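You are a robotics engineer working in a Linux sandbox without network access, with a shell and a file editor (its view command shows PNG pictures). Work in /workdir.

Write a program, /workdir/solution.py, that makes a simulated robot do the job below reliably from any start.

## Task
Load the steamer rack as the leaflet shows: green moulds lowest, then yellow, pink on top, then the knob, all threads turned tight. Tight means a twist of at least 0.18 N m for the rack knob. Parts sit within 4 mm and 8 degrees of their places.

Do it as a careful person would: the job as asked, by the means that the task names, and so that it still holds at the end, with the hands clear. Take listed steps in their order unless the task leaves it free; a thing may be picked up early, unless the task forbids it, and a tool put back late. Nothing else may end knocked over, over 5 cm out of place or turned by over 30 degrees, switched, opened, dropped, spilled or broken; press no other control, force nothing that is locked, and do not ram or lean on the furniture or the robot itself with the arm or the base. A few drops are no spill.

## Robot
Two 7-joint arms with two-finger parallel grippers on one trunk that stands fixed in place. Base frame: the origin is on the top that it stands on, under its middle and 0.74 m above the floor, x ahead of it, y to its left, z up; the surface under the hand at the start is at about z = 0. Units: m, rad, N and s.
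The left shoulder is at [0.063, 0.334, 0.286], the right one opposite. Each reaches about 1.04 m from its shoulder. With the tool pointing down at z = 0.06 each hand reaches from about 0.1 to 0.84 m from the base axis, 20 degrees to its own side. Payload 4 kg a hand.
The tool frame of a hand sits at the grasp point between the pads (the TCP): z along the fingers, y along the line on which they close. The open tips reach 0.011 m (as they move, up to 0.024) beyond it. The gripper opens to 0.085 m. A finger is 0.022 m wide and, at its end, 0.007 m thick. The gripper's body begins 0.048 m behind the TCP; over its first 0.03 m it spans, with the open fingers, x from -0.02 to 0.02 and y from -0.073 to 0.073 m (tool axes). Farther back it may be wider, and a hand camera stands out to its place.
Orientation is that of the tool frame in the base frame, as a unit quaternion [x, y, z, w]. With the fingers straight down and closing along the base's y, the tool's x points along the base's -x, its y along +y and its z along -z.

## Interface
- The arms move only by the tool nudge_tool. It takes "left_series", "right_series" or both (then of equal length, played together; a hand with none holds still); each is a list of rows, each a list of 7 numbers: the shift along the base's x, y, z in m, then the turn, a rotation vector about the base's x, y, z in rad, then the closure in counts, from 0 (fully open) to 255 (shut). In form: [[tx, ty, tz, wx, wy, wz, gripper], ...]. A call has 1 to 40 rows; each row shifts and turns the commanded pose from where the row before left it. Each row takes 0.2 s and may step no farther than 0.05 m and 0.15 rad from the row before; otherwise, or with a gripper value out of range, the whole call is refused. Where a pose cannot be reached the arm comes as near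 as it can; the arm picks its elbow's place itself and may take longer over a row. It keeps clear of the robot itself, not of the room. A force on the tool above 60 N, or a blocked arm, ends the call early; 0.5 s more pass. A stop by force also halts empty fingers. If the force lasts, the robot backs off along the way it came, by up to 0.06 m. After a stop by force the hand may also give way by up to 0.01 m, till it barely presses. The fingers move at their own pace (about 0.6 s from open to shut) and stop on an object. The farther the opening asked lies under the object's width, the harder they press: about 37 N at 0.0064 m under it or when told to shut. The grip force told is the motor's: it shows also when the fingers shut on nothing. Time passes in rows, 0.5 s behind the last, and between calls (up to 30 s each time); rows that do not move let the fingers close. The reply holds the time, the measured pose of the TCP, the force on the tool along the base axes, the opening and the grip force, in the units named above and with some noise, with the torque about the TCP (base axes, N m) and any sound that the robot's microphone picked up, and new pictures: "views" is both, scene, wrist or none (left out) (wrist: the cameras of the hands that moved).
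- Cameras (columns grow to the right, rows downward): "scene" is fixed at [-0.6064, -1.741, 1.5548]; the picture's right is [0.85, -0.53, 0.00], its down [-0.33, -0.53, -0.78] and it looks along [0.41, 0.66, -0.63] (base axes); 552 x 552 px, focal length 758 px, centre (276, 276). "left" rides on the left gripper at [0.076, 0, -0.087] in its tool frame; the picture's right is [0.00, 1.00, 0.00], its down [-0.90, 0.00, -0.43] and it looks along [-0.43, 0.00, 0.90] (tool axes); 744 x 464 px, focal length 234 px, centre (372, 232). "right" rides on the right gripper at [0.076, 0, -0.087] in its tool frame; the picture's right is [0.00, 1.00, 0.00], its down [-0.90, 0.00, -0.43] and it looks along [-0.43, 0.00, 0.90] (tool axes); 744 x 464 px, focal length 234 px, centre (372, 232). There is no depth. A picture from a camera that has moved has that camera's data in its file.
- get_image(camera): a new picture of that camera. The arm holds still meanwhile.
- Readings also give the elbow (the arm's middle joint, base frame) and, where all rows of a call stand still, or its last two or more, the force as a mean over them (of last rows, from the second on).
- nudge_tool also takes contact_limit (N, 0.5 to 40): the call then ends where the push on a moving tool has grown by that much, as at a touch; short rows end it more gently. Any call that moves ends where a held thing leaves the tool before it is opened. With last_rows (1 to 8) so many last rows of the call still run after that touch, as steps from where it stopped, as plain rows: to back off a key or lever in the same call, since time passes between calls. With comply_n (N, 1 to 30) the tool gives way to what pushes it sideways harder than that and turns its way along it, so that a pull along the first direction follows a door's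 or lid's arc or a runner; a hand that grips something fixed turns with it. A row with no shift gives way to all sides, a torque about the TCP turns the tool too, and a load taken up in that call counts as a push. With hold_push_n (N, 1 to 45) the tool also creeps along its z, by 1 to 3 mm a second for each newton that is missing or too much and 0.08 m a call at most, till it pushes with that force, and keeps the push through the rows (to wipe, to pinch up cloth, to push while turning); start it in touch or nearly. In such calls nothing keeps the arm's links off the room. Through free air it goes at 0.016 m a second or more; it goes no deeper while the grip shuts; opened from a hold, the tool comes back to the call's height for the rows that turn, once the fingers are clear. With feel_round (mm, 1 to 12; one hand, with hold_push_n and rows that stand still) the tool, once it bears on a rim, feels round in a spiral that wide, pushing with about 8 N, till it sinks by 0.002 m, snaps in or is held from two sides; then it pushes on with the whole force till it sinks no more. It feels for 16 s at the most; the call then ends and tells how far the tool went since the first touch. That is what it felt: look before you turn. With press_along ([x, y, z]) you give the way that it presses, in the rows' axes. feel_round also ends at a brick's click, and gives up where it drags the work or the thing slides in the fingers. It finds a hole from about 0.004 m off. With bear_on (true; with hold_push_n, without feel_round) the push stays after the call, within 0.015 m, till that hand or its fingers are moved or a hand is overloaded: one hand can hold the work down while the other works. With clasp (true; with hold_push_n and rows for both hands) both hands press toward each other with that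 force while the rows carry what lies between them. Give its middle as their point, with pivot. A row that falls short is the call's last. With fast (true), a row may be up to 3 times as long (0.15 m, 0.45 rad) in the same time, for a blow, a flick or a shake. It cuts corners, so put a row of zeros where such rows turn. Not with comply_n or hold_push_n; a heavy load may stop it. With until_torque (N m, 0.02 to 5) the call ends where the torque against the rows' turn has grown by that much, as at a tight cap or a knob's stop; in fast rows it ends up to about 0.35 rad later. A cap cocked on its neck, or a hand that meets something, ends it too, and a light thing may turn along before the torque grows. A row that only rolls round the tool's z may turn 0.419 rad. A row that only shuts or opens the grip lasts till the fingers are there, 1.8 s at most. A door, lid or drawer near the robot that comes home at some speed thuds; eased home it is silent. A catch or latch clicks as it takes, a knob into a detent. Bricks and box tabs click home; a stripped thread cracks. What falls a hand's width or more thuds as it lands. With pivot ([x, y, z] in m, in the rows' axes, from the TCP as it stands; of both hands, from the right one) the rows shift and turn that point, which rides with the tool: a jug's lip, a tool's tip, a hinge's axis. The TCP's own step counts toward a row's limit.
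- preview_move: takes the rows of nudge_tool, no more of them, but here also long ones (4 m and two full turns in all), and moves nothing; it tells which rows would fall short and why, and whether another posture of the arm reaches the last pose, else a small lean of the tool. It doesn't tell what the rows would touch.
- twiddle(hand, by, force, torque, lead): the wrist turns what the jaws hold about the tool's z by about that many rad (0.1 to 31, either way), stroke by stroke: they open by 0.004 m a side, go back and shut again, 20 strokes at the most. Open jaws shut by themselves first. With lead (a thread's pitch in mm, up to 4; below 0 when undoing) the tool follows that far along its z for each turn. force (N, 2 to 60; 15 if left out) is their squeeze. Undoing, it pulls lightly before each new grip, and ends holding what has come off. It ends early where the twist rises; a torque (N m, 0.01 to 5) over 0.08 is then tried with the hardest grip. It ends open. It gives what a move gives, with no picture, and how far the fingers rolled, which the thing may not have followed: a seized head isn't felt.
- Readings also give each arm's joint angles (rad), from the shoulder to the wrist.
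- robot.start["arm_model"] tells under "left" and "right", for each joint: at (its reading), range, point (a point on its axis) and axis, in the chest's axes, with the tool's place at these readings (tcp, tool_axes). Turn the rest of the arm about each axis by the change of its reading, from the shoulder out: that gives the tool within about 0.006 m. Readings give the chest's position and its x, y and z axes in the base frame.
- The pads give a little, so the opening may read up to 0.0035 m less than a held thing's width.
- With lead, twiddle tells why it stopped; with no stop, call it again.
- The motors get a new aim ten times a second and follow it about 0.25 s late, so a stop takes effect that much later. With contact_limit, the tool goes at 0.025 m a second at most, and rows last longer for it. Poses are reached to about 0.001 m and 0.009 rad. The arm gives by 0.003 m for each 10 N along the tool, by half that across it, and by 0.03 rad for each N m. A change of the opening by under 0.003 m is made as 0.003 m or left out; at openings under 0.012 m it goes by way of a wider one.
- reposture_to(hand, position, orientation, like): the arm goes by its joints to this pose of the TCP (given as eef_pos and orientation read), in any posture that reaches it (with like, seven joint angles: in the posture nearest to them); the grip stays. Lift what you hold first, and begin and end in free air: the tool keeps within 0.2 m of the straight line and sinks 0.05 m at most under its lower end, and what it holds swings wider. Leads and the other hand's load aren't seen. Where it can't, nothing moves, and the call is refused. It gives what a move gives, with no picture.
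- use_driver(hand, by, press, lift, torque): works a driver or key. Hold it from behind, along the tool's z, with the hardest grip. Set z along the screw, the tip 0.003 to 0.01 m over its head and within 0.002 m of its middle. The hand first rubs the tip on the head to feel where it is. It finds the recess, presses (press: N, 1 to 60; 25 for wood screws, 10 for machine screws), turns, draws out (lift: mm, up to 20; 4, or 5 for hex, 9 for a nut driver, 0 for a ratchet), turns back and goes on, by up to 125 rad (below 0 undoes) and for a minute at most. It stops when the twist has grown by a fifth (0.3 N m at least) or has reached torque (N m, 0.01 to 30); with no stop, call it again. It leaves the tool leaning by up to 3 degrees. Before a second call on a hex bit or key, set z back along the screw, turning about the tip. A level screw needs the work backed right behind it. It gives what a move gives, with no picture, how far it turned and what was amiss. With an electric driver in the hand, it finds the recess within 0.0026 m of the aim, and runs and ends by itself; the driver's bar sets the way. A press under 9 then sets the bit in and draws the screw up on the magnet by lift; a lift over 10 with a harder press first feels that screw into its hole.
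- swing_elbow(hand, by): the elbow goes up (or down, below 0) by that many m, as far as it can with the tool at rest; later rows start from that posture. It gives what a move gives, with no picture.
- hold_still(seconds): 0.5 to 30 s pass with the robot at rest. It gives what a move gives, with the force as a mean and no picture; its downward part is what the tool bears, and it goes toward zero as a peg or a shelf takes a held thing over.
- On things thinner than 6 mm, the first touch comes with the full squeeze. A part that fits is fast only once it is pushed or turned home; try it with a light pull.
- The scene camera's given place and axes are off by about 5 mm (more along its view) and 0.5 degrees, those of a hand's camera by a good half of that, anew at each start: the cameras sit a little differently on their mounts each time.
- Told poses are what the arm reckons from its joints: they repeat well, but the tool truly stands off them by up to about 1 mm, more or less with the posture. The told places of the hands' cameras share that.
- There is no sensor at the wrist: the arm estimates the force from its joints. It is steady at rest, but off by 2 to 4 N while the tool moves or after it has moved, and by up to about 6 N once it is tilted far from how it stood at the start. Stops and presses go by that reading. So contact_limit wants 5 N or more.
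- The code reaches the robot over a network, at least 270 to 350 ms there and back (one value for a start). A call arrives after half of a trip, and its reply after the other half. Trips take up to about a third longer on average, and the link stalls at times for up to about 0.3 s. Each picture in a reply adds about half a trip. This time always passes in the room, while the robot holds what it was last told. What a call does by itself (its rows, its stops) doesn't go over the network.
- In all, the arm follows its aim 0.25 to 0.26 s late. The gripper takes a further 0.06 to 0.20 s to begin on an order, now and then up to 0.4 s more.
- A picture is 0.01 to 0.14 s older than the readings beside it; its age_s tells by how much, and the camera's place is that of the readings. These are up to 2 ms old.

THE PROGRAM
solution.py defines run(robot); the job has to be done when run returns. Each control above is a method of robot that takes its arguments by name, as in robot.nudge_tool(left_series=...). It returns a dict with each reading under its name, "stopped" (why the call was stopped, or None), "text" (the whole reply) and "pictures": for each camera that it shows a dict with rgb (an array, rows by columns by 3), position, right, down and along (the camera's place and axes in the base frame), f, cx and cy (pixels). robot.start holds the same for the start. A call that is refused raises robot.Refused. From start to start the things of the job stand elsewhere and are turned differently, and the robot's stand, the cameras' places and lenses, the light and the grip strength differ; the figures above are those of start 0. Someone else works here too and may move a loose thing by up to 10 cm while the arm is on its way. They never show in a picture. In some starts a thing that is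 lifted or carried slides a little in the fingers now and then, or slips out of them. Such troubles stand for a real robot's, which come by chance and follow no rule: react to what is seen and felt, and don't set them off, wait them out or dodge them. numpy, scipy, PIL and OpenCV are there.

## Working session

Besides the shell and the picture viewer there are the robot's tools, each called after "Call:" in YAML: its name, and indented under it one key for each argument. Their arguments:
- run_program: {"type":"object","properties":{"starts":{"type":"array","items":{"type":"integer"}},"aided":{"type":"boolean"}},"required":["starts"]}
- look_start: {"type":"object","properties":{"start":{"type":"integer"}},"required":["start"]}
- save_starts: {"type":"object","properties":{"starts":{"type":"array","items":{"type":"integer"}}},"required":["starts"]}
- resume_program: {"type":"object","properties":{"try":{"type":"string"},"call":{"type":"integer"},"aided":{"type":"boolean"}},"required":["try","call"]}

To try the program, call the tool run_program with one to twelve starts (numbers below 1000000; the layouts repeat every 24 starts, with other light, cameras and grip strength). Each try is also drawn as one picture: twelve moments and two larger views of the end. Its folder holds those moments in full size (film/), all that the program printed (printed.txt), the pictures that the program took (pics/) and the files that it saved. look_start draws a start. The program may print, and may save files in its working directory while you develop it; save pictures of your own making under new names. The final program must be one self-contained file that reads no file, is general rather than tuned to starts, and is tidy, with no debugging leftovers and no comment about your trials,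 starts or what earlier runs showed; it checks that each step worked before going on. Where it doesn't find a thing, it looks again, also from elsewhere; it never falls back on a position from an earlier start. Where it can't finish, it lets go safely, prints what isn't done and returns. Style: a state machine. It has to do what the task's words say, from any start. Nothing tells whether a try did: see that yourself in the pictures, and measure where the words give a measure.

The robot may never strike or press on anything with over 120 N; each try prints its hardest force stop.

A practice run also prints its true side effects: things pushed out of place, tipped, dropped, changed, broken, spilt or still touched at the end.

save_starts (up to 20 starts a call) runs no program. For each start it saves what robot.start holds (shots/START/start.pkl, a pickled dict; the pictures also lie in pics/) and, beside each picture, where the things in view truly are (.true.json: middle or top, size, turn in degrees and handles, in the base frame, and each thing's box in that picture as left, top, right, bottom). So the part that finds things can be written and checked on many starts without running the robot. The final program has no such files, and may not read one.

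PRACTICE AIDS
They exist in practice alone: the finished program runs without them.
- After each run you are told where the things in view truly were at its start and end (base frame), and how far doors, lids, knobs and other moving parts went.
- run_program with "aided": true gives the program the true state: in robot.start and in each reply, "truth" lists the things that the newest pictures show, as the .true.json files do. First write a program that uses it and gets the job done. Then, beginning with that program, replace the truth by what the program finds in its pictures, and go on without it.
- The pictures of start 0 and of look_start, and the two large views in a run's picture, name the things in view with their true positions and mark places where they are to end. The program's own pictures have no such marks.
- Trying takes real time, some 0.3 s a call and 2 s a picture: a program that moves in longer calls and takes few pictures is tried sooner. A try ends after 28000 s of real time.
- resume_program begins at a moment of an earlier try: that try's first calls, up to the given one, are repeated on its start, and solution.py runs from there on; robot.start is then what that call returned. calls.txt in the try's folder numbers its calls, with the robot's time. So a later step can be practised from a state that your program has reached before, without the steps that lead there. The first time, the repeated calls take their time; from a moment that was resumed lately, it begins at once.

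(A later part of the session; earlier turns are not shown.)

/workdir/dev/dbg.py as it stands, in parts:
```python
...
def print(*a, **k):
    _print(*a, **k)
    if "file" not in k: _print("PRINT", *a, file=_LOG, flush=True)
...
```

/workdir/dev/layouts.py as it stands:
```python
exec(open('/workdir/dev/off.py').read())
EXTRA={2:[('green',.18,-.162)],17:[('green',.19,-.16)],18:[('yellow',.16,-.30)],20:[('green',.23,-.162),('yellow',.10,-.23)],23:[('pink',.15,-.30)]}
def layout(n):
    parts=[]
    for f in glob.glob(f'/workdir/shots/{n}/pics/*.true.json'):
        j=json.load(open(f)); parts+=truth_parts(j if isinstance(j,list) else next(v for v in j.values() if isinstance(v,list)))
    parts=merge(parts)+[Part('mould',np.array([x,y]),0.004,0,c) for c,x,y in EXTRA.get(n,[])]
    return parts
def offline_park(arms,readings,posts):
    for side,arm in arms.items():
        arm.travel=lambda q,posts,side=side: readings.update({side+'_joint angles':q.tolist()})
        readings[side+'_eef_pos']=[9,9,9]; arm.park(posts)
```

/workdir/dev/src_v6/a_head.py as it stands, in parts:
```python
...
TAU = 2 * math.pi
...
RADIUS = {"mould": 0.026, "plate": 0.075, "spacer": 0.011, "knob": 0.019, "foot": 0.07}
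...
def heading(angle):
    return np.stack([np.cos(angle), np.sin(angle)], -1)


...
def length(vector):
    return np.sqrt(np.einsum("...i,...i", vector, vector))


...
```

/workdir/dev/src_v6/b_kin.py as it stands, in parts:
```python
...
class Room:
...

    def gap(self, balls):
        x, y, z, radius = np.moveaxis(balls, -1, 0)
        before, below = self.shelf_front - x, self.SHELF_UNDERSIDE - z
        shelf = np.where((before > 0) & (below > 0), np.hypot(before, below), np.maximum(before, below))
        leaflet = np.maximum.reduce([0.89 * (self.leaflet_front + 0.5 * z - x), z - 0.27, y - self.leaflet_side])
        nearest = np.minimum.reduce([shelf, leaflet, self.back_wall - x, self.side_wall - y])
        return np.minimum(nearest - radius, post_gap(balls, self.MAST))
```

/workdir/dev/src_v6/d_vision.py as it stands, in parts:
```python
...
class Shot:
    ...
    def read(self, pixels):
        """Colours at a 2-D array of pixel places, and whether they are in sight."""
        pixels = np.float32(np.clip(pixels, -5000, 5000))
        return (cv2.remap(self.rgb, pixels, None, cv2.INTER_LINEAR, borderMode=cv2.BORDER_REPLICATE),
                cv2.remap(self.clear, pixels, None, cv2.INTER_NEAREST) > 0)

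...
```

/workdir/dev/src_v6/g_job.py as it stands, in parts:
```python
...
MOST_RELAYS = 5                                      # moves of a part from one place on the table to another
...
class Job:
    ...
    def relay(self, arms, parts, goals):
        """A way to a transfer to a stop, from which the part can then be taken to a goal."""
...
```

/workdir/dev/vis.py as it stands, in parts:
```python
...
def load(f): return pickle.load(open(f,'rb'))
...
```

```bash
cd /workdir; sed -n 1,290p src/g_job.py
```

```text
# -------------------------------------------------------------------------------------- the job

STEPS = (["plate"] + ["green mould"] * 3 + ["spacer", "plate"] + ["yellow mould"] * 3
         + ["spacer", "plate"] + ["pink mould"] * 3 + ["knob"])
SURVEY_VIEWS = (("right", (0.33, -0.04, 0.36), 0), ("right", (0.3, -0.16, 0.36), -90), ("right", (0.3, -0.45, 0.36), 180),
                ("left", (0.38, 0.22, 0.33), 0), ("left", (0.32, -0.05, 0.36), 90), ("left", (0.33, 0.25, 0.36), 180))
MORE_VIEWS = (("right", (0.1, -0.6, 0.36), 90), ("right", (-0.12, -0.17, 0.36), -60), ("right", (-0.18, -0.4, 0.36), 0),
              ("left", (0.2, 0.2, 0.36), -90), ("left", (0.45, 0.3, 0.33), -90), ("right", (0.42, -0.2, 0.36), 90))
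ANYWHERE = [(0.3, 0, 1.0, 0, ROD_TOP + 0.005)]      # a post for a rod that has not been seen yet
TOUCH = 8                                            # N; ends a move that meets something
SQUEEZE = {"mould": 0.004, "plate": 0.012, "spacer": 0.012, "knob": 0.012}     # opening asked under the width
PITCH, THREAD_TURNS = 0.0015, 6
PUSH = 14                                            # N, on the knob while it is tightened
TIGHT = 0.45                                         # N m; the 0.18 asked for, with room for the reading's error
MOST_SETBACKS = 8                                    # for any one step
MOST_RELAYS = 5                                      # moves of a part from one place on the table to another


def best_sighted(sightings, wanted):
    """The wanted parts, as far as they were sighted, each where it was seen most and best."""
    groups = []
    for score, part in sorted(sightings, key=lambda entry: -entry[0]):
        group = next((g for g in groups if g[1].name == part.name and length(g[1].xy - part.xy) < 0.02), None)
        if group:
            group[0] += score - 0.4
        else:
            groups.append([score - 0.4, part])
    parts = []
    for weight, part in sorted(groups, key=lambda group: -group[0]):
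        if (weight > 0.22 and sum(other.name == part.name for other in parts) < wanted.count(part.name)
                and not any(overlap(part, other) for other in parts)):
            parts.append(part)
    return parts


def view_over(arm, part):
    return arm.side, (*part.xy, 0.3), math.degrees(arm.pose[3])


def overlap(part, other):
    return length(part.xy - other.xy) < 0.8 * (RADIUS[part.kind] + RADIUS[other.kind])


def same(part, other):
    return part.name == other.name and length(part.xy - other.xy) < 0.01


def is_hub(part, plate):
    """Whether what looks like a spacer is a plate's hub."""
    return (part.kind, plate.kind) == ("spacer", "plate") and length(part.xy - plate.xy) < 0.02


class Job:
    """The state machine: each state does its work and gives the next state, or None at the end."""

    def __init__(self, robot):
        self.robot, self.room, readings = robot, Room(), dict(robot.start)
        self.arms = {side: Arm(robot, side, readings, self.room) for side in ("left", "right")}
        self.arms["left"].other, self.arms["right"].other = self.arms["right"], self.arms["left"]
        self.foot = None
        self.loose, self.rack = [], []               # parts on the table, and those on the rack
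        self.vacant = []                             # parts as they stood before they were taken
        self.fallen = {}                             # for the names of parts that may lie anyhow, a view of that place
        self.rack_in_doubt = False
        self.way = self.transfer = None
        self.hold = None                             # the held part's underside, in the tool frame
        self.realignments = 0
        self.turns = None                            # of the knob, while it is being screwed on
        self.views_taken, self.setbacks, self.relays = Counter(), Counter(), Counter()

    def run(self):
        state = self.survey
        while state:
            try:
                state = state()
            except Exception as trouble:             # whatever went wrong, the hands are still to end clear
                print(f"{state.__name__}: {trouble}")
                self.setbacks[len(self.rack)] += 1
                if state == self.give_up:
                    return
                state = self.recover if self.setbacks[len(self.rack)] <= MOST_SETBACKS else self.give_up

    # -- what is known of the table

    def posts(self, without=None):
        if self.foot is None:
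            return ANYWHERE
        return posts_of([part for part in (self.foot, *self.rack, *self.loose) if part is not without])

    def missing(self):
        return list(Counter(STEPS[len(self.rack):]) - Counter(part.name for part in self.loose))

    @property
    def top_plate(self):
        return next((part for part in self.rack[::-1] if part.kind == "plate"), None)

    def make_way(self, arm):
        """Parks an arm; if it cannot get there, the other has to work round it."""
        try:
            arm.park(self.posts())
        except Trouble as trouble:
            print(f"parking: {trouble}")

    def look_from(self, side, eye, azimuth):
        """A picture from about there, or else from as far as the arm has come."""
        arm = self.arms[side]
        self.views_taken[side, eye, azimuth] += 1
        self.make_way(arm.other)
        try:
            arm.stand_over(np.array(eye), math.radians(azimuth), self.posts())
        except Trouble as trouble:
            print(f"looking round: {trouble}")
        return arm.shot()

    def notice(self, shot):
        """Takes note of parts that a picture shows in a new place; tells whether there are any."""
        for part in self.rack:
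            shot.hide(covering_balls(part))
        known = self.loose + ([] if self.rack else [self.foot])
        found = detect(shot, 0.5)
        unseen = [part for part in known if not part.tip and not any(same(part, seen) for _, seen in found)]
        for part, (_, seen) in product(self.loose, found):
            if same(part, seen) and not part.tip and length(seen.xy - shot.eye[:2]) < 0.02:     # seen best from straight above
                part.xy = seen.xy
        changed = False
        for score, seen in found:
            taken = any(overlap(part, seen) and (part not in unseen or same(part, seen) or is_hub(seen, part)) for part in known)
            if score < 0.6 or taken or fit([shot], [seen])[0] < 0.5:
                continue
            former = [part for part in unseen if part.name == seen.name and length(part.xy - seen.xy) < STRAYING]
            seen.views = [shot]
            if seen.name in self.missing():
                self.loose.append(seen)
            elif former:
                part = min(former, key=lambda part: length(part.xy - shot.eye[:2]))
                part.xy, part.yaw, part.views = seen.xy, seen.yaw, seen.views
                unseen.remove(part)
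            else:
                continue
            changed = True
        return changed

    def notice_fallen(self, shot):
        """Takes note of missing parts that a picture shows in any attitude, among those that are known."""
        for part in self.loose:
            shot.hide_part(part)
        for name in self.missing():
            part = name != "plate" and find_fallen(shot, name)
            if part and not any(overlap(part, other) for other in self.loose):
                self.loose.append(part)
                self.fallen[name] = view_over(shot.arm, part)

    def sight_loose(self, shot, part):
        """A part on the table as a close look shows it; None if it is not there."""
        if part.name in self.fallen and part.kind != "plate":
            score, seen = sight_fallen(shot, part)
            if seen.tip or part.tip:
                return seen if score > 0.5 else None
        seen = replace(part)
        if measure(shot, seen, height=True) < 0.4 or not same(part, seen):
            return None
        fit([shot] + [view for view in part.views if view.arm is shot.arm], [seen], (3, 2), height=True)
        seen.base = np.clip(seen.base, 0, TRAY_FLOOR)
        fit([shot], [seen], (3, 2))
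        return seen

    def sight_rack(self, shot, astray=False):
        """Measures the uppermost plate, which turns freely, or the bare foot; tells whether it was seen."""
        disc, stack = self.top_plate or self.foot, [self.foot, *self.rack]
        tier = stack.index(disc)
        filled = [length(holes(disc) - part.xy).argmin() for part in stack[tier:] if part.kind == "mould"]
        seen = sight_disc(shot, disc, filled, astray)
        self.rack_in_doubt = seen is None
        if seen:
            spin = turn(2, seen.yaw - disc.yaw)[:2, :2]
            for part in stack[tier + 1:]:
                part.xy = seen.xy + spin @ (part.xy - disc.xy)
            if length(seen.xy - self.foot.xy) > 0.003:
                for part in stack[:tier]:
                    part.xy = part.xy + seen.xy - disc.xy
            disc.xy, disc.yaw = seen.xy, seen.yaw
        return not self.rack_in_doubt

    # -- states: finding the parts

    def survey(self):
        """Looks over the whole table, and finds from that how the cameras truly sit on the hands."""
        first = Shot(self.arms["left"], self.robot.start["pictures"]["left"])
        self.room.fit_round([part for _, part in detect(first, 0.5) if part.kind == "plate"])
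        sightings, overview = [], []
        for count, view in enumerate(SURVEY_VIEWS + MORE_VIEWS, 1):
            overview.append(self.look_from(*view))
            sightings += detect(overview[-1], 0.5)
            parts = best_sighted(sightings, STEPS + ["foot"])
            self.room.fit_round(parts)
            if count >= len(SURVEY_VIEWS) and len(parts) > len(STEPS):
                break
        if not {"foot", "plate", "mould"} <= {part.kind for part in parts}:
            raise Trouble("the rack's foot and the trays were not all found")
        for side in ("right", "left"):
            views = [shot for shot in overview if shot.arm.side == side]
            marks = [part for part in parts if part.kind in ("plate", "foot") or (part.kind, side) == ("mould", "right")]
            fit(views, marks, (8, 5, 3, 2), mount=True)
            for part in parts:
                part.views = part.views + views
                if part.kind in ("spacer", "knob"):
                    fit(views, [part], (6, 3, 2))
        self.foot = next(part for part in parts if part.kind == "foot")
        self.loose = [part for part in parts if part is not self.foot]
        return self.search

    def search(self):
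        """Looks again, view by view, till the rack and all that it still needs have been seen."""
        near = self.transfer.arm.position[:2] if self.transfer else self.foot.xy
        views = sorted(SURVEY_VIEWS + MORE_VIEWS, key=lambda view: 0.15 * self.views_taken[view] + length(view[1][:2] - near))
        if self.rack_in_doubt:
            views.insert(0, (self.transfer.arm.side, (*self.foot.xy, 0.36), 0))
        if self.transfer:
            views[:0] = [None] + [self.fallen[name] for name in self.missing() if name in self.fallen]
        while self.rack_in_doubt or self.missing():
            if not views:
                print("not found:", ", ".join(self.missing()) or "the rack")
                return self.give_up
            view = views.pop(0)
            shot = self.look_from(*view) if view else self.transfer.arm.shot()      # first from where the hand is
            if self.rack_in_doubt:
                self.sight_rack(shot, astray=True)
            self.notice(shot)
            if self.fallen:
                self.notice_fallen(shot)
        return self.choose

    # -- states: planning

    def goals(self):
        """The places on the rack that the next part may go to."""
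        name, xy, plate = STEPS[len(self.rack)], self.foot.xy, self.top_plate
        if name == "plate" and plate:
            return [Part(name, xy, plate.base + TIER, plate.yaw)]
        if name == "plate":
            return [Part(name, xy, COLLAR_TOP, handiest_yaw(self.arms["right"], self.foot, self.posts()))]
        if name in ("spacer", "knob"):
            return [Part(name, xy, plate.top)]
        return [seated_mould(plate, hole, name.split()[0]) for hole in holes(plate)
                if not any(part.name == name and length(part.xy - hole) < 0.02 for part in self.rack)]

    def direct(self, arms, parts, goals, patience, boldness=0.0):
        """A way to a transfer to one of the goals, for the first of these arms and parts that has one."""
        for arm, part in product(arms, parts):
            arm.boldness = boldness
            way = arm.way_to(islice(transfer_aims(arm, part, goals, self.posts(part), patience), 8), self.posts(), 2 * patience)
            if way:
                return way
        return None

    def stops(self, part):
        """The part as it would stand in places left by others, or close by on the bare table."""
        vacated = [replace(part, xy=spot.xy, base=spot.base, views=[]) for spot in self.vacant
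                   if RADIUS[spot.kind] >= RADIUS[part.kind]]
        close_by = [replace(part, xy=xy, base=0.0, views=[]) for xy in part.xy + 0.08 * heading(np.arange(12) * TAU / 12)
                    if 0.03 < xy[0] < self.room.shelf_front - 0.125 - RADIUS[part.kind]]
        space = RADIUS[part.kind] + (0.03 if part.tip else 0.005)
        for stops in (vacated, close_by) if self.relays[len(self.rack)] < MOST_RELAYS else ():
            free = [stop for stop in stops if all(length(stop.xy - other.xy) > space + RADIUS[other.kind]
                                                  for other in (self.foot, *self.loose) if other is not part)]
            yield from sorted(free, key=lambda stop: length(stop.xy - (0.33, -0.2 if part.kind == "mould" else 0.1)))[:4]

    def relay(self, arms, parts, goals):
        """A way to a transfer to a stop, from which the part can then be taken to a goal."""
        for part in parts:
            for stop, yaw in product(self.stops(part), AZIMUTHS[::6] if part.lying else [part.yaw]):
                stop = replace(stop, yaw=yaw)
                onward = (aim for arm in arms for aim in transfer_aims(arm, stop, goals, self.posts(part), 15))
                way = any(onward) and self.direct(arms, [part], [stop], 25)
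                if way:
                    return way
        return None

    def choose(self):
        """Picks the next part, the arm for it and its way."""
        if len(self.rack) == len(STEPS):
            return self.finish
        name = STEPS[len(self.rack)]
        arms = [self.arms[side] for side in (("right", "left") if "mould" in name else ("left", "right"))]
        first = arms[0].kin.shoulder[:2] if "mould" in name else self.foot.xy
        named = sorted((part for part in self.loose if part.name == name), key=lambda part: length(part.xy - first))
        parts, goals = [part for part in named if not part.tip], self.goals()
        if not parts:                                # it has to be turned over first, by a quarter turn at a time
            parts = named[:1]
            goals = [replace(stop, tip=0.0 if stop.lying else math.pi / 2) for stop in self.stops(parts[0])]
```

```bash
cd /workdir; sed -n 290,560p src/g_job.py
```

```text
            goals = [replace(stop, tip=0.0 if stop.lying else math.pi / 2) for stop in self.stops(parts[0])]
        self.make_way(arms[1])
        self.way = self.direct(arms[:1], parts, goals, 20)
        if self.way is None:
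            self.make_way(arms[0])
            self.way = (self.direct(arms[1:], parts, goals, 20) or self.relay(arms, parts, goals)
                        or self.direct(arms, parts, goals, 100) or self.direct(arms, parts, goals, 50, BOLD))
        if self.way is None:
            self.loose = [part for part in self.loose if part.name != name]
            raise Trouble(f"no way was found to bring a {name} to the rack")
        self.transfer = self.way.aim.purpose
        self.relays[len(self.rack)] += not self.transfer.goal.racked
        return self.approach

    # -- states: one transfer

    def approach(self):
        """Brings the camera over the part and measures it."""
        move = self.transfer
        arm, part = move.arm, move.part
        arm.set_opening(WIDTH[part.kind] + PLAY)
        arm.go(self.way.legs, self.posts(), ahead=move.legs())
        shot = arm.shot()
        if self.notice(shot):
            return self.choose
        seen = self.sight_loose(shot, part)
        if seen is None:
            self.loose.remove(part)
            arm.shunned.append(move.pick)
            raise Trouble(f"the {part.name} is not where it was")
        spin = wrap(seen.yaw - part.yaw, math.pi if part.kind == "spacer" else TAU) * part.lying
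        as_planned = abs(seen.tip - part.tip) < 0.5 and abs(spin) < 0.3 and same(part, seen)
        part.xy, part.base, part.yaw, part.tip = seen.xy, seen.base, seen.yaw, seen.tip
        if not as_planned:
            raise Trouble(f"the {part.name} lies otherwise than it seemed")
        move.pick = grip_pose(part, move.pick[3] + spin, move.pick[4])
        return self.grasp

    def grasp(self):
        move = self.transfer
        arm, part = move.arm, move.part
        self.loose.remove(part)
        arm.move(raised(move.pick, arm.pose[2] - move.pick[2]), raised(move.pick, 0.025))
        if arm.glide(move.pick, contact_limit=TOUCH):
            arm.shunned.append(move.pick)
            raise Trouble(f"the fingers met something on their way down to the {part.name}")
        arm.set_opening(WIDTH[part.kind] - SQUEEZE[part.kind])
        self.hold = (np.r_[part.xy, part.base] - arm.position) @ arm.axes
        self.vacant.append(part)
        self.check_grip()
        return self.carry

    def check_grip(self):
        arm, part = self.transfer.arm, self.transfer.part
        if not arm.holds(WIDTH[part.kind]):
            raise Trouble(f"the {part.name} is not in the fingers")

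    def held(self):
        """The part in the fingers, as it stands now."""
        move = self.transfer
        place = move.arm.position + move.arm.axes @ self.hold
        return replace(move.part, xy=place[:2], base=place[2], yaw=move.part.yaw + wrap(move.arm.pose[3] - move.pick[3]))

    def pose_for(self, base):
        """The pose that brings the held part to this height over its goal."""
        move, held = self.transfer, self.held()
        return move.arm.pose + np.r_[move.goal.xy - held.xy, base - held.base, 0, 0]

    def carry(self):
        move = self.transfer
        move.arm.move(raised(move.pick, 0.01), step=0.006)
        move.arm.move(move.carry[0])
        move.arm.go(legs_of(move.carry), self.posts(), ahead=[move.placing()])
        self.check_grip()
        self.realignments = 0
        return self.set_down if move.part.tip else self.align

    def set_down(self):
        """Lowers a part that had fallen over by feel; how it comes to rest remains to be seen."""
        move = self.transfer
        move.arm.move(raised(move.place, 0.015))
        move.arm.glide(raised(move.place, -0.02), contact_limit=TOUCH)
        self.let_go()
        return self.search

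    def align(self):
        """Measures the part in the fingers, and its goal, with the same camera."""
        move = self.transfer
        arm, goal = move.arm, move.goal
        if move.screwed:
            arm.move(sighting_pose(goal.xy, arm.pose))
        shot, held, expected = arm.shot(), self.held(), goal.xy
        match = measure_held(shot, held)
        if match > 0.3 and (held.kind != "knob" or length(held.xy - self.held().xy) > 0.0015):
            self.hold = (np.r_[held.xy, held.base] - arm.position) @ arm.axes
        shot.hide_part(held)
        if goal.racked and not self.sight_rack(shot):
            arm.shunned.append(move.place)
            raise Trouble("the rack is not where it was")
        if move.threaded:
            goal.xy = self.foot.xy = sight_rod(shot, self.foot.xy)
        elif goal.racked:
            goal.xy = min(holes(self.top_plate), key=lambda hole: length(hole - goal.xy))
        off = length(goal.xy - (expected if move.screwed else held.xy))
        arm.move(self.pose_for(self.held().base))
        self.realignments += 1
        return self.align if off > 0.003 and self.realignments < 3 else self.seat

    def seat(self):
        """Lowers the part by feel, over the rod or into its hole."""
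        move = self.transfer
        arm, goal = move.arm, move.goal
        stopped = move.threaded and arm.glide(self.pose_for(ROD_TOP + 0.006), contact_limit=TOUCH)
        stopped = stopped or arm.glide(self.pose_for(goal.base - 0.001), contact_limit=TOUCH)
        self.check_grip()
        if self.held().base > (ROD_TOP - 0.002 if move.screwed else goal.base + 0.009):
            arm.shunned.append(move.place)
            self.rack_in_doubt = True
            raise Trouble(f"the {goal.name} did not go down to its place: {stopped}")
        move.place, self.turns = arm.pose, 0.0 if move.screwed else None
        return self.screw if move.screwed else self.release

    def release(self):
        move = self.transfer
        move.arm.set_opening(WIDTH[move.part.kind] + PLAY)
        self.hold = self.turns = None
        (self.rack if move.goal.racked else self.loose).append(move.goal)
        move.arm.move(way_out(move.goal, move.arm.pose))
        return self.check if move.goal.racked and not move.screwed else self.choose

    def shows_in_place(self, shot, part):
        return self.sight_rack(shot) and (part.kind != "mould" or part.colour == colour_name(
            shot.colours(part.xy, part.top, (0.005, 0.011, 0.017)), share=0.5))

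    def check(self):
        """Looks whether the part stays in its place on the rack; if in doubt, also from other sides."""
        arm, goal = self.transfer.arm, self.transfer.goal
        for by in (0, 1.0, -2.0):
            if by:
                arm.stand_over(np.r_[goal.xy, 0.35], arm.pose[3] + by, self.posts())
            if self.shows_in_place(arm.shot(), goal):
                return self.choose
        self.rack.remove(goal)
        raise Trouble(f"the {goal.name} is not seen in its place")

    # -- states: the knob

    def regrip(self, roll, stroke):
        """Takes the knob afresh, with the hand at this roll from where it set it on, and room for a stroke."""
        arm, place = self.transfer.arm, self.transfer.place
        arm.set_opening(WIDTH["knob"] + PLAY)
        place = raised(place, -PITCH * min(self.turns, THREAD_TURNS))
        start, end = turned(place, wrap(arm.pose[3] - place[3])), turned(place, roll)
        arm.move(start)
        arm.go(legs_between([start, end]), self.posts(), ahead=legs_between([end, turned(end, stroke)]))
        arm.set_opening(WIDTH["knob"] - SQUEEZE["knob"])
        self.check_grip()

    def twist(self, by, **options):
        """Rolls the hand with the knob; tells whether the twist has stopped it."""
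        arm = self.transfer.arm
        start = arm.pose
        stopped = arm.glide(turned(start, by), **options)
        self.turns += wrap(start[3] - arm.pose[3]) / TAU
        return "torque" in (stopped or "")

    def screw(self):
        """Runs the knob down its thread, stroke by stroke, till it is nearly home."""
        while self.turns < THREAD_TURNS - 0.2:
            self.regrip(0, -STROKE)
            if self.twist(-min(STROKE, TAU * (THREAD_TURNS - 0.1 - self.turns)), until_torque=TIGHT + 0.1):
                break
        return self.tighten

    def pressed_tight(self):
        """A slow stroke, pressing on the knob so that the rack's foot does not spin along."""
        arm = self.transfer.arm
        self.regrip(-0.5, -0.45)
        tight = self.twist(-0.45, swing=0.018, hold_push_n=PUSH, until_torque=TIGHT)
        arm.set_opening(WIDTH["knob"] + PLAY)
        if not tight:                                # the push has left the commanded pose lower
            arm.glide(raised(arm.pose, 0.0005 * PUSH))
            arm.aim = arm.position, arm.axes
        return tight

    def tighten(self):
        """The knob is tight once the twist has stopped two strokes running."""
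        if self.turns > THREAD_TURNS + 2:
            print("The knob turns without getting tight.")
            return self.unscrew
        if not (self.pressed_tight() and self.pressed_tight()):
            return self.screw
        if self.turns < THREAD_TURNS - 2:
            print("The knob jams before it is down.")
            return self.unscrew
        return self.release

    def unscrew(self):
        """Takes a knob that has not run true off its thread again."""
        while self.turns > -1:
            self.regrip(-STROKE, STROKE)
            self.twist(STROKE)
        self.turns = None
        raise Trouble("the knob has to be set on afresh")

    def finish(self):
        print("The rack is loaded and its knob is tight.")
        self.retire()

    def retire(self):
        for arm in self.arms.values():
            self.make_way(arm)

    # -- states: after a setback

    def recover(self):
        """Sets down what is still held where it came from, and gets the hand clear."""
        if self.turns is not None:
            return self.screw
        if self.holding():
            self.put_back()
        elif self.hold is not None and self.fell_home():
            return self.release
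        self.let_go()
        return self.search if self.foot else self.survey

    def fell_home(self):
        """Whether a part that has left the fingers must have dropped straight into its place."""
        move, part = self.transfer, self.held()
        lined_up = length(part.xy - move.goal.xy) < 0.004
        return lined_up and move.goal.racked and (not move.threaded or part.base < ROD_TOP) and not move.screwed

    def holding(self):
        return self.hold is not None and self.transfer.arm.holds(WIDTH[self.transfer.part.kind])

    def put_back(self):
        move = self.transfer
        arm, part = move.arm, move.part
        way = move.carry[length(move.carry[:, :2] - arm.pose[:2]).argmin()::-1].copy()
        way[:, 3] += arm.pose[3] - way[0, 3] - wrap(arm.pose[3] - way[0, 3])
        arm.go(legs_of([arm.pose, raised(arm.pose, max(way[0, 2] - arm.pose[2], 0)), *way]), self.posts())
        move.goal = part
        arm.move(self.pose_for(self.held().base))
        arm.glide(self.pose_for(part.base - 0.001), contact_limit=TOUCH)
        self.loose.append(part)

    def let_go(self):
        if self.transfer:
            arm, part = self.transfer.arm, self.transfer.part
            if self.hold is not None and part not in self.loose:
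                self.fallen[part.name] = view_over(arm, self.held())
            arm.set_opening(WIDTH[part.kind] + PLAY)
            self.hold = None
            arm.rise(self.posts())

    def give_up(self):
        """Lowers what is held till it rests on something, lets go, and gets the hands clear."""
        print("Not done:", ", ".join(STEPS[len(self.rack):]))
        try:
            if self.holding() and self.turns is None:
                arm = self.transfer.arm
                arm.glide(raised(arm.pose, -self.held().base), contact_limit=TOUCH)
            self.let_go()
        except Trouble as trouble:
            print(f"letting go: {trouble}")
        self.retire()


def run(robot):
    Job(robot).run()
```

```bash
cd /workdir; cat dev/t_6.py; cat dev/par.sh; cat dev/sim.py | head -150
```

```text
exec(open('/workdir/dev/sim.py').read().rsplit("if __name__",1)[0])
def load():
    d=pickle.load(open('/tmp/j6.pkl','rb')); sim=Sim(102); job=Job(sim); sim.q,sim.aim=d['q'],d['aim']; job.arms['left'].readings.update(d['readings'])
    for s,a in job.arms.items(): a.aim=sim.aim[s]
    job.loose,job.rack,job.vacant=([Part(**p) for p in d[k]] for k in('loose','rack','vacant')); job.foot=Part(**d['foot']); vars(job.room).update(d['room']); return job
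if __name__=='__main__':
    job=load(); t=[p for p in job.loose if p.name=='yellow mould'][0]; posts=job.posts(t); print(t.xy,[(p.name,p.xy) for p in job.loose])
    for arm in job.arms.values():
        print(arm.side,'   ',' '.join(f'{a:4.0f}' for a in np.degrees(AZIMUTHS)))
        for tl in (10,20,30,40,50,60):
            poses=grips(t,AZIMUTHS,np.radians([tl])); descent = poses + np.linspace(0, 0.09, 7)[:, None, None] * (0, 0, 1, 0, 0)
            g=arm.hand_gap(descent, WIDTH[t.kind] + PLAY, posts).min(0); e=arm.standing_ease(poses,posts); e2=arm.standing_ease(descent[-2],posts)
            looks=np.array([look_pose(t,k) for k in poses]); le=arm.standing_ease(looks,posts); lg=arm.hand_gap(looks,WIDTH[t.kind]+PLAY,posts)
            print(tl,'      ',' '.join(('H' if a<HAND_MARGIN else '.')+('A' if b<0 else 'U' if b2<0 else '.')+('L' if c<0 else '.')+('G' if d<ARM_MARGIN else '.') for a,b,b2,c,d in zip(g,e,e2,le,lg)))
#!/bin/bash
# par.sh out args... : dry runs on two cores
export OMP_NUM_THREADS=1; out=$1; shift; printf '%s\n' "$@" | xargs -P2 -n1 timeout ${TMO:-280} python3 /workdir/dev/sim.py > $out 2>&1; sort -n $out
"""kinematic dry run of the job's planning and motion; no vision"""
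exec(open('/workdir/dev/layouts.py').read())
VIEWS=int(os.environ.get('VIEWS',0))
class Sim:
    class Refused(Exception): pass
    def __init__(s,n):
        s.start=pickle.load(open(f'/workdir/shots/{n if os.path.exists(f"/workdir/shots/{n}") else n%24}/start.pkl','rb')); s.t=0; s.sw=0; s.rng=np.random.default_rng(n); s.worst=9; s.trace=[]
        s.kin={k:Kinematics(s.start['arm_model'][k],np.array(s.start['chest position'])) for k in('left','right')}
        s.q={k:np.array(s.start[k+'_joint angles']) for k in s.kin}
        s.aim={k:(np.array(s.start[k+'_eef_pos']),Rotation.from_quat(s.start[k+'_orientation']).as_matrix()) for k in s.kin}; s.op={k:.085 for k in s.kin}
    def reply(s,k):
        return {k+'_joint angles':s.q[k].tolist(),k+'_eef_pos':s.aim[k][0].tolist(),k+'_orientation':Rotation.from_matrix(s.aim[k][1]).as_quat().tolist(),k+'_opening':s.op[k],k+'_finger_force':30,'stopped':None}
    def nudge_tool(s,left_series=None,right_series=None,**o):
        k='left' if left_series else 'right'
        for r in left_series or right_series:
            assert length(np.array(r[:3]))<=.05 and length(np.array(r[3:6]))<=.15, r
            s.aim[k]=s.aim[k][0]+r[:3],Rotation.from_rotvec(r[3:6]).as_matrix()@s.aim[k][1]
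            for _ in range(2): s.q[k]=s.kin[k].step(s.q[k],*s.aim[k])[0]
            s.op[k]=.085*(1-r[6]/255); s.t+=.2; s.trace.append((k,s.q[k]))
        s.t+=.9; return s.reply(k)
    def swing_elbow(s,hand,by):
        kin=s.kin[hand]; q=s.q[hand]; z0=kin.elbow_height(q); by+=s.rng.normal(0,.003)-.003*np.sign(by); s.sw+=1; s.t+=2
        for _ in range(200):
            J,rise,_,_=kin.jacobian(q); f=np.linalg.svd(J)[0][:,-1]; rate=f@rise
            if abs(rate)<.027*(by>0) or abs(kin.elbow_height(q)-z0)>abs(by): break
            q=kin.step(q+.03*f*np.sign(rate*by),*s.aim[hand])[0]
        s.q[hand]=q; return s.reply(hand)
def dry(n,seed=0,verbose=False):
    sim=Sim(n); job=Job(sim); parts=layout(n%24); line=[]; t0=time.process_time(); rng=np.random.default_rng(seed)
    for name,c in (Counter(STEPS)-Counter(p.name for p in parts)).items():
        for _ in range(c): parts.append(Part('mould',np.array([.05+.07*len(parts)%3,-.5]),0,0,name.split()[0])); line.append('(added)')
    if seed:
        rng=np.random.default_rng([seed,n]); room=Room(); room.fit_round(parts)
        for p in [parts[k] for k in rng.choice(len(parts),int(os.environ.get('MOVED',3)),replace=False)]:
            for _ in range(50):
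                xy=p.xy+rng.uniform(.04,.1)*heading(rng.uniform(0,TAU))
                if all(length(xy-o.xy)>RADIUS[p.kind]+RADIUS[o.kind]+.012 for o in parts if o is not p) and min(length(xy-(.063,y)) for y in(.334,-.334,0))>RADIUS[p.kind]+.08 and room.gap(np.array([[*xy,.02,RADIUS[p.kind]]]))[0]>.025: p.xy=xy; line.append(f'[{p.kind[0]}]'); break
    try:
        job.room.fit_round([p for _,p in detect(Shot(job.arms['left'],sim.start['pictures']['left']),.5) if p.kind=='plate'])
        for v in SURVEY_VIEWS*VIEWS:
            arm=job.arms[v[0]]; t1=sim.t
            try: job.make_way(arm.other); arm.stand_over(np.array(v[1]),math.radians(v[2]),job.posts())
            except Trouble as e: line.append(f'VIEW{SURVEY_VIEWS.index(v)}:{str(e)[4:28]}'); continue
            d=abs(math.degrees(wrap(arm.pose[3]-math.radians(v[2])))); line.append(f'{sim.t-t1:.0f}'+(f'v{d:.0f}' if d>20 else ''))
            job.room.fit_round([p for p in parts if length(p.xy-v[1][:2])<.3])
        job.foot=[p for p in parts if p.kind=='foot'][0]; job.loose=[p for p in parts if p.kind!='foot']; job.room.fit_round(parts); line.append(f'survey{sim.t:.0f}s')
        while len(job.rack)<int(os.environ.get('UPTO',15)):
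            t1=time.process_time()
            try:
                st=job.choose(); m=job.transfer
                if st!=job.approach: raise Trouble('no way')
                pass; arm=m.arm; t1=time.process_time()-t1
                arm.set_opening(WIDTH[m.part.kind]+PLAY); arm.go(job.way.legs,job.posts(m.part),ahead=m.legs())
            except Trouble as e:
                if 'no room' not in str(e) or line.count('re')>3: raise
                line.append('re'); continue
            job.loose.remove(m.part); job.vacant.append(m.part)
            arm.move(m.taking()); arm.go(legs_of(m.carry),job.posts(),ahead=[m.placing()]); arm.move(m.placing())
            if len(line)>40: raise Trouble('loop')
            (job.rack if m.goal.racked else job.loose).append(m.goal)
            line.append(f"{m.part.kind[0]}{arm.side[0].upper()}{'' if m.goal.racked else '~'}{job.way.cost:.1f}"+(f'({t1:.0f}s)' if t1>10 else ''))
        job.finish=None
        for arm in job.arms.values(): arm.park(job.posts())
    except Trouble as e:
        line.append(f'FAIL {STEPS[len(job.rack)%15]} {e} '+' '.join(f'{a.side[0]}{a.q.round(1)}' for a in job.arms.values()))
    print(n,f'cpu{time.process_time()-t0:.0f} t{sim.t:.0f} sw{sim.sw}',' '.join(line),flush=True); return job
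if __name__=='__main__':
    for a in sys.argv[1:]: dry(*map(int,a.split(':')))
```

```bash
cd /workdir; ls shots/6/pics; rm -f pics/z.png; python3 -c "
import cv2
a=cv2.imread('shots/6/pics/000_scene.png'); cv2.imwrite('pics/z.png',cv2.resize(a,None,fx=2,fy=2,interpolation=cv2.INTER_CUBIC))"
```

```text
000_left.json
000_left.png
000_left.true.json
000_right.json
000_right.png
000_right.true.json
000_scene.json
000_scene.png
000_scene.true.json
```

View /workdir/pics/z.png

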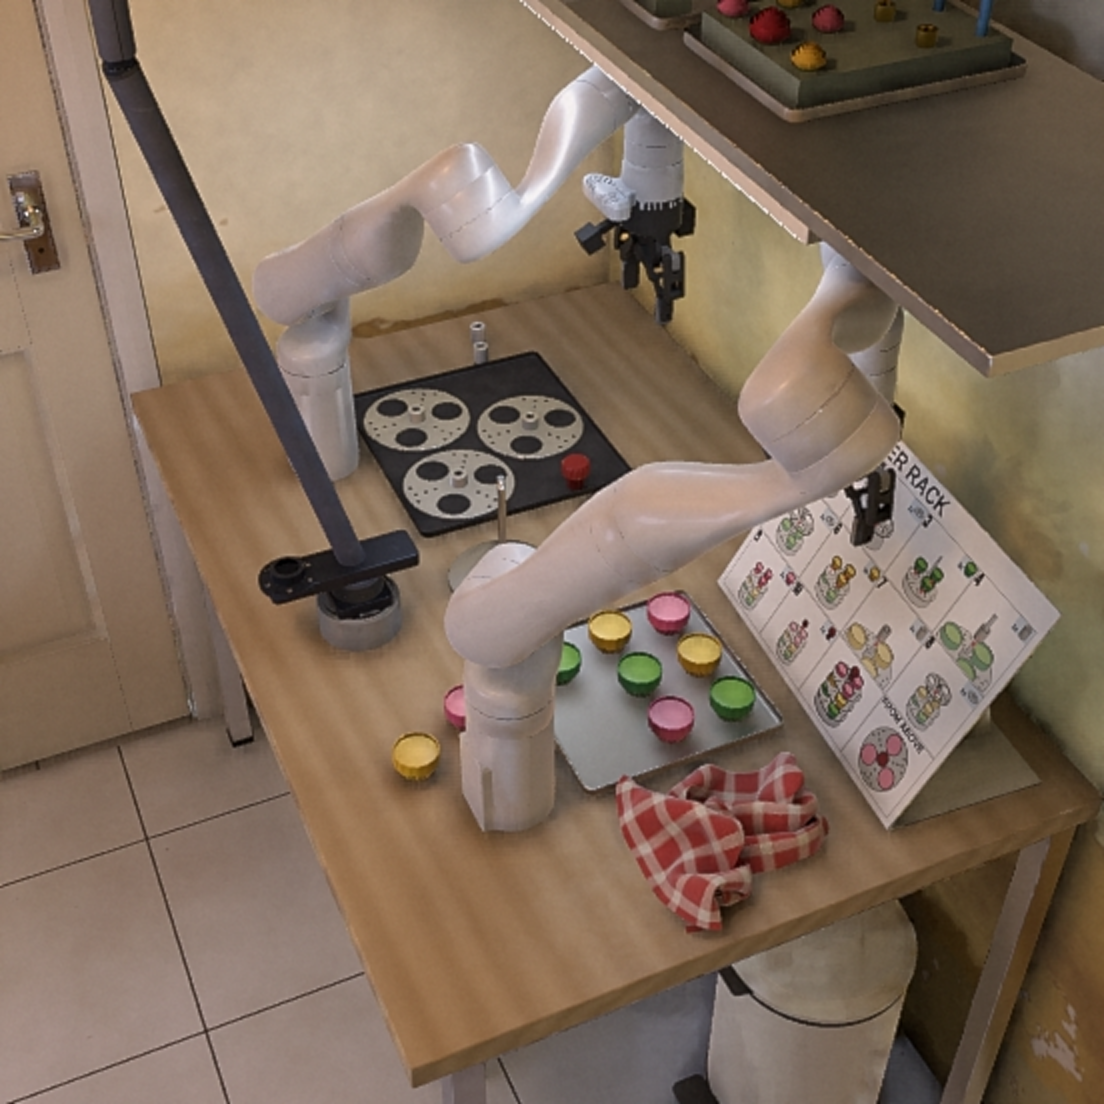

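```bash
cd /workdir; python3 - <<'E'
import re
p='src/g_job.py'; s=open(p).read()
old=s[s.index("        close_by = [replace(part, xy=xy"):s.index("    def relay(self")]
new='''        around = np.vstack([part.xy + far * heading(np.arange(12) * TAU / 12) for far in (0.08, 0.13)])
        close_by = [replace(part, xy=xy, base=0.0, views=[]) for xy in around if self.room.is_bare(xy, RADIUS[part.kind])]
        space = RADIUS[part.kind] + (0.03 if part.tip else 0.005)
        for stops, count in ((vacated, 4), (close_by, 8)) if self.relays[len(self.rack)] < MOST_RELAYS else ():
            free = [stop for stop in stops if all(length(stop.xy - other.xy) > space + RADIUS[other.kind]
                                                  for other in (self.foot, *self.loose) if other is not part)]
            yield from sorted(free, key=lambda stop: length(stop.xy - (0.33, -0.2 if part.kind == "mould" else 0.1)))[:count]

'''
s=s.replace(old,new); open(p,'w').write(s)
p='src/b_kin.py'; s=open(p).read()
s=s.replace('''    def gap(self, balls):
        x, y, z, radius''','''    def is_bare(self, xy, radius):
        """Whether a thing this wide stands here on the strip of table between its edge and the trays."""
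        return -0.38 + radius < xy[0] - self.shelf_front < -0.125 - radius and length(xy) > radius + 0.08

    def gap(self, balls):
        x, y, z, radius''')
open(p,'w').write(s)
E
TMO=500 dev/par.sh /tmp/a.txt 6 30 54 102 126 150
```

```text
6 cpu53 t482 sw26 survey0s pL2.3 mR0.4 mR0.8 mR0.9 sL2.6 pL2.5 mR0.5 mR0.3 mL~3.4(13s) mR0.3 sL3.0 pL1.6 mR0.5 mR0.4 mR0.3 kL0.4
30 cpu172 t471 sw27 survey0s pR1.7(91s) mR0.3 mL0.4 mR0.4 sL0.7 pL0.5 mR0.3 mR0.3 mR~3.1(52s) mR2.6 sL0.8 pL1.5 mR1.3 mR0.5 mR0.4 kL0.4
54 cpu52 t469 sw27 survey0s pL2.3 mR0.4 mR0.8 mR0.9 sL2.6 pL2.5 mR0.5 mR0.3 mL~3.5(13s) mR0.3 sL1.2 pL1.5 mR0.6 mR0.4 mR0.3 kL0.4
102 cpu98 t517 sw33 survey0s pL0.5 mR0.6 mR0.8 mR0.9 sL1.3 pL0.6 mR0.5 mR0.3 mR~2.6(57s) mL0.6 sL1.0 pL1.5 mR1.1 mR0.4 mR0.3 kL0.4
126 cpu93 t495 sw33 survey0s pL0.9 mR0.4 mR0.8 mR0.9 sL0.9 pL0.6 mR0.5 mR0.3 mR~2.4(60s) mL0.7 sL0.8 pL1.5 mR1.5 mR0.4 mR0.3 kL0.4
150 cpu97 t513 sw36 survey0s pL0.5 mR0.4 mR0.8 mR0.9 sL1.1 pL0.6 mR0.5 mR0.3 mL~6.0(45s) mL3.3 sL3.6 pL2.9 mR0.5 mR0.4 mR0.3 kL1.9
```

```bash
cd /workdir; cat dev/layouts.py | head -40; python3 - <<'E'
import json,glob
for n in range(24):
    d=json.load(open(f'shots/{n}/pics/000_scene.true.json'))
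    if n==0: print(d if not isinstance(d,list) else d[:2])
    break
E
```

```text
exec(open('/workdir/dev/off.py').read())
EXTRA={2:[('green',.18,-.162)],17:[('green',.19,-.16)],18:[('yellow',.16,-.30)],20:[('green',.23,-.162),('yellow',.10,-.23)],23:[('pink',.15,-.30)]}
def layout(n):
    parts=[]
    for f in glob.glob(f'/workdir/shots/{n}/pics/*.true.json'):
        j=json.load(open(f)); parts+=truth_parts(j if isinstance(j,list) else next(v for v in j.values() if isinstance(v,list)))
    parts=merge(parts)+[Part('mould',np.array([x,y]),0.004,0,c) for c,x,y in EXTRA.get(n,[])]
    return parts
def offline_park(arms,readings,posts):
    for side,arm in arms.items():
        arm.travel=lambda q,posts,side=side: readings.update({side+'_joint angles':q.tolist()})
        readings[side+'_eef_pos']=[9,9,9]; arm.park(posts)
{'time_s': 0.0, 'things': [{'name': 'steamer rack foot', 'centre': [0.248, -0.143, 0.081], 'size': [0.14, 0.14, 0.162], 'yaw': -149.0, 'tilt': 0, 'foot_top_z': [0.0, 0.162], 'box': [219, 258, 252, 314]}, {'name': 'steamer plate', 'centre': [0.258, 0.217, 0.014], 'size': [0.151, 0.151, 0.02], 'yaw': -90.0, 'tilt': 0, 'foot_top_z': [0.004, 0.024], 'box': [159, 228, 177, 253]}, {'name': 'green cake mould', 'centre': [0.308, -0.39, 0.021], 'size': [0.052, 0.052, 0.034], 'yaw': -90.0, 'tilt': 0, 'foot_top_z': [0.004, 0.038], 'box': [280, 323, 298, 341]}, {'name': 'green cake mould', 'centre': [0.23, -0.312, 0.021], 'size': [0.052, 0.052, 0.034], 'yaw': -90.0, 'tilt': 0, 'foot_top_z': [0.004, 0.038], 'box': [244, 317, 262, 335]}, {'name': 'green cake mould', 'centre': [0.386, -0.468, 0.021], 'size': [0.052, 0.052, 0.034], 'yaw': -90.0, 'tilt': 0, 'foot_top_z': [0.004, 0.038], 'box': [317, 328, 336, 347]}, {'name': 'rack spacer', 'centre': [0.371, 0.358, 0.013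], 'size': [0.022, 0.021, 0.026], 'yaw': -156.0, 'tilt': 0, 'foot_top_z': [0.0, 0.026]}, {'name': 'steamer plate', 'centre': [0.258, 0.053, 0.014], 'size': [0.151, 0.151, 0.02], 'yaw': -90.0, 'tilt': 0, 'foot_top_z': [0.004, 0.024], 'box': [198, 251, 226, 274]}, {'name': 'yellow cake mould', 'centre': [0.091, -0.436, 0.017], 'size': [0.052, 0.052, 0.034], 'yaw': -104.0, 'tilt': 0, 'foot_top_z': [0.0, 0.034], 'box': [224, 361, 242, 381]}, {'name': 'yellow cake mould', 'centre': [0.308, -0.312, 0.021], 'size': [0.052, 0.052, 0.034], 'yaw': -90.0, 'tilt': 0, 'foot_top_z': [0.004, 0.038], 'box': [266, 310, 284, 326]}, {'name': 'yellow cake mould', 'centre': [0.386, -0.39, 0.021], 'size': [0.052, 0.052, 0.034], 'yaw': -90.0, 'tilt': 0, 'foot_top_z': [0.004, 0.038], 'box': [302, 314, 313, 331]}, {'name': 'rack spacer', 'centre': [0.434, 0.363, 0.013], 'size': [0.022, 0.021, 0.026], 'yaw': 168.0, 'tilt': 0, 'foot_top_z': [0.0, 0.026]}, {'name': 'steamer plate', 'centre': [0.399, 0.135, 0.014], 'size': [0.151, 0.151, 0.02], 'yaw': -90.0, 'tilt': 0, 'foot_top_z': [0.004, 0.024], 'box': [208, 226, 250, 252]}, {'name': 'pink cake mould', 'centre': [0.214, -0.451, 0.021], 'size': [0.052, 0.052, 0.034], 'yaw': 169.0, 'tilt': 0, 'foot_top_z': [0.004, 0.038], 'box': [264, 347, 283, 366]}, {'name': 'pink cake mould', 'centre': [0.308, -0.468, 0.021], 'size': [0.052, 0.052, 0.034], 'yaw': -90.0, 'tilt': 0, 'foot_top_z': [0.004, 0.038], 'box': [295, 338, 313, 357]}, {'name': 'pink cake mould', 'centre': [0.386, -0.312, 0.021], 'size': [0.052, 0.052, 0.034], 'yaw': -90.0, 'tilt': 0, 'foot_top_z': [0.004, 0.038], 'box': [296, 308, 302, 317]}, {'name': 'rack knob', 'centre': [0.397, -0.123, 0.02], 'size': [0.038, 0.038, 0.04], 'yaw': 35.0, 'tilt': 0, 'foot_top_z': [0.0, 0.04], 'box': [261, 267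, 273, 282]}]}
```

```bash
cd /workdir; python3 - <<'E'
p='src/b_kin.py'; s=open(p).read()
s=s.replace('''        return -0.38 + radius < xy[0] - self.shelf_front < -0.125 - radius and length(xy) > radius + 0.08
''','''        return -0.38 + radius < xy[0] - self.shelf_front < -0.125 - radius and length(xy) > radius + 0.08 and abs(xy[1]) < 0.45
''')
open(p,'w').write(s)
E
cat src/*.py dev/dbg.py > solution.py; cat dev/dbg.py; cat dev/e15.py; (export OMP_NUM_THREADS=1; VIEWS=1 TMO=600 nohup dev/par.sh /tmp/all.txt $(seq 0 23) >/dev/null 2>&1 &)
```

```text
# ---- development harness
import pickle as _pk, time as _tm, traceback as _tb
_LOG = open("log.txt", "w")
def L(*a):
    print(*a, file=_LOG, flush=True)
np.set_printoptions(precision=4, suppress=True, linewidth=200)
_N = [0, 0]; _SEEN = []; _JOB = [None]
def _shot(self):
    r = self.robot.get_image(camera=self.side); p = r["pictures"][self.side]; _N[0] += 1; _N[1] += 1
    job = _JOB[0]
    d = dict(side=self.side, picture=p, truth=r.get("truth"), mount=self.mount, readings={k: v for k, v in self.readings.items() if k not in ("pictures", "truth", "arm_model")}, state=getattr(job, "_state", ""))
    for k in ("loose", "rack"): d[k] = [(q.kind, q.xy, q.base, q.yaw, q.colour) for q in getattr(job, k)]
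    d["foot"] = job.foot and job.foot.xy
    T = job.transfer
    if T: d["move"] = dict(part=(T.part.kind, T.part.xy, T.part.base, T.part.yaw, T.part.colour), goal=(T.goal.kind, T.goal.xy, T.goal.base, T.goal.yaw, T.goal.colour), pick=T.pick)
    _pk.dump(d, open(f"s{_N[0]:03d}.pkl", "wb")); L(f"  #{_N[1]} shot s{_N[0]:03d}", self.side)
    if r.get("truth"):
        for t in r["truth"]:
            if t["name"].split()[-1] in RADIUS and t["centre"][2] < 0.03 or t["name"].endswith("foot"):
                if not any(n == t["name"] and length(np.array(c[:2]) - t["centre"][:2]) < 0.004 for n, c in _SEEN):
                    if job.foot is not None: L("    TRUTH NEW PLACE", t["name"], t["centre"], t.get("yaw"), t.get("tilt"))
                    _SEEN.append((t["name"], t["centre"]))
    if r.get("truth") and job.foot is not None:
        L("    truth near rack:", [(t["name"].split()[0][:3] + t["name"].split()[-1][:2], t["centre"], t.get("yaw"), t.get("tilt")) for t in r["truth"] if length(np.array(t.get("centre", [9, 9])[:2]) - job.foot.xy) < 0.08][-4:])
    return Shot(self, p)
Arm.shot = _shot
_call = Arm.call
def _c(self, control, **a):
    _call(self, control, **a); r = self.readings; _N[1] += 1
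    rows = a.get(self.side + "_series")
    L(f"  #{_N[1]} t{r['t']} {self.side[0]} {len(rows) if rows else 'other'} {({k: v for k, v in a.items() if 'series' not in k and k not in ('position', 'orientation', 'like', 'hand')})} pos {self.position} F {r[self.side + '_contact_force']} M {r[self.side + '_moment']} open {self.opening} grip {r[self.side + '_finger_force']} q {self.q.round(2)} stop {r['stopped']}",
      [l for l in r["text"].split("\n") if not l.startswith(("left_", "right_", "t:", "chest", "truth", "left joints allow", "right joints allow"))][:4] or "")
    _QS.append((_N[1], self.side, self.q))
    return r["stopped"]
_QS = []
Arm.call = _c
_fit = fit
def fit(shots, parts, *a, **k):
    before = [np.r_[p.xy, p.base] for p in parts]; m = _fit(shots, parts, *a, **k)
    if len(parts) == 1: L(f"  fit {parts[0].name} n{len(shots)} -> {parts[0].xy} base {parts[0].base:.4f} yaw {math.degrees(parts[0].yaw):.1f} d {((np.r_[parts[0].xy, parts[0].base] - before[0]) * 1000).round(1)} match {m.round(2)}")
    else: L(f"  fit {len(parts)} parts match {m.round(2)} mount {(shots[0].arm.mount * 1000).round(1)}")
    return m
def _wrap(name):
    f = getattr(Job, name)
    def g(self):
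        _JOB[0] = self; self._state = name; t = _tm.process_time(); L(f"== {name} (rack {len(self.rack)})")
        try: n = f(self)
        except Exception as e:
            L("!! ", name, repr(e))
            if not isinstance(e, Trouble): L(_tb.format_exc())
            raise
        if name == "choose" and n == self.approach: T = self.transfer; L(f"  plan {T.arm.side} {T.part.name} {T.part.xy} -> {T.goal.xy} az {np.degrees(T.pick[3]):.0f}->{np.degrees(T.place[3]):.0f} tilt {np.degrees(T.pick[4]):.0f} cost {self.way.cost:.2f} legs {len(self.way.legs)} cpu {_tm.process_time() - t:.1f}")
        if name == "survey": L("  parts", [(p.name, p.xy.round(4).tolist()) for p in [self.foot] + self.loose if p])
        return n
    g.__name__ = name
    setattr(Job, name, g)
for _n, _f in list(vars(Job).items()):
    if callable(_f) and _n in ("survey", "choose", "approach", "grasp", "carry", "align", "seat", "release", "check", "tighten", "screw", "recover", "finish", "give_up", "put_back", "unscrew", "search", "set_down"): _wrap(_n)

_sr = sight_rod
def sight_rod(shot, xy, *a):
    r = _sr(shot, xy, *a); L("  rod", r, ((r - xy) * 1000).round(1)); return r
_nt = Job.notice
def _notice(self, shot):
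    c = _nt(self, shot)
    if c: L("  NOTICED", [(p.name, p.xy.round(3).tolist()) for p in [self.foot] + self.loose])
    return c
Job.notice = _notice

_sd = sight_disc
def sight_disc(shot, disc, *a):
    r = _sd(shot, disc, *a); L("  disc", disc.kind, None if r is None else (((r.xy - disc.xy) * 1000).round(1), round(math.degrees(r.yaw - disc.yaw), 1))); return r
_print = print
def print(*a, **k):
    _print(*a, **k)
    if "file" not in k: _print("PRINT", *a, file=_LOG, flush=True)
_sf = Job.sight_loose
def _sight_loose(self, shot, part):
    r = _sf(self, shot, part)
    if part.name in self.fallen: L("  LOOSE", part.name, part.xy, round(math.degrees(part.tip)), round(math.degrees(part.yaw)), "->", r and (r.xy, round(math.degrees(r.tip)), round(math.degrees(r.yaw))))
    return r
Job.sight_loose = _sight_loose
_ff = find_fallen
def find_fallen(shot, name):
    r = _ff(shot, name); L("  FALLEN", name, r and (r.xy, round(math.degrees(r.tip)), round(math.degrees(r.yaw)))); return r

def lay(job, part, tip):
    arms = [job.arms[s] for s in (("right", "left") if part.kind == "mould" else ("left", "right"))]
    arms[1].park(job.posts())
    global look_pose
    lp = look_pose; look_pose = lambda p, g: raised(g, .08)
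    try:
        job.way = job.direct(arms[:1], [part], [replace(s, tip=tip) for s in [part, *job.stops(part)]], 30)
        if not job.way: print("no way", part.name); return False
        job.transfer = job.way.aim.purpose
        job.sight_loose = lambda shot, p: p
        job.notice = lambda shot: False
        job.approach(); job.grasp(); job.carry(); job.set_down()
    finally:
        job.__dict__.pop("notice", None); job.__dict__.pop("sight_loose", None); look_pose = lp
    job.search()
    print("laid", [(p.name, p.xy.round(3), round(math.degrees(p.tip)), round(math.degrees(p.yaw))) for p in job.loose if p.name == part.name])
    return True

_survey = Job.survey
def survey(job):
    _survey(job); job.search()
    for name in ("knob", "spacer", "green mould", "yellow mould"):
        for part in sorted((p for p in job.loose if p.name == name), key=lambda p: -p.xy[0]):
            try:
                if lay(job, part, math.pi / 2): break
            except Trouble as e:
                print("trouble", part.name, e); job.let_go(); job.search()
    for part in [p for p in job.loose if p.name in ("yellow mould", "knob") and p.lying]:
        part.yaw += math.pi
        try:
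            if not lay(job, part, math.pi): part.yaw -= math.pi
        except Trouble as e:
            print("trouble", part.name, e); job.let_go(); job.search()
    return job.search
Job.survey = survey
```

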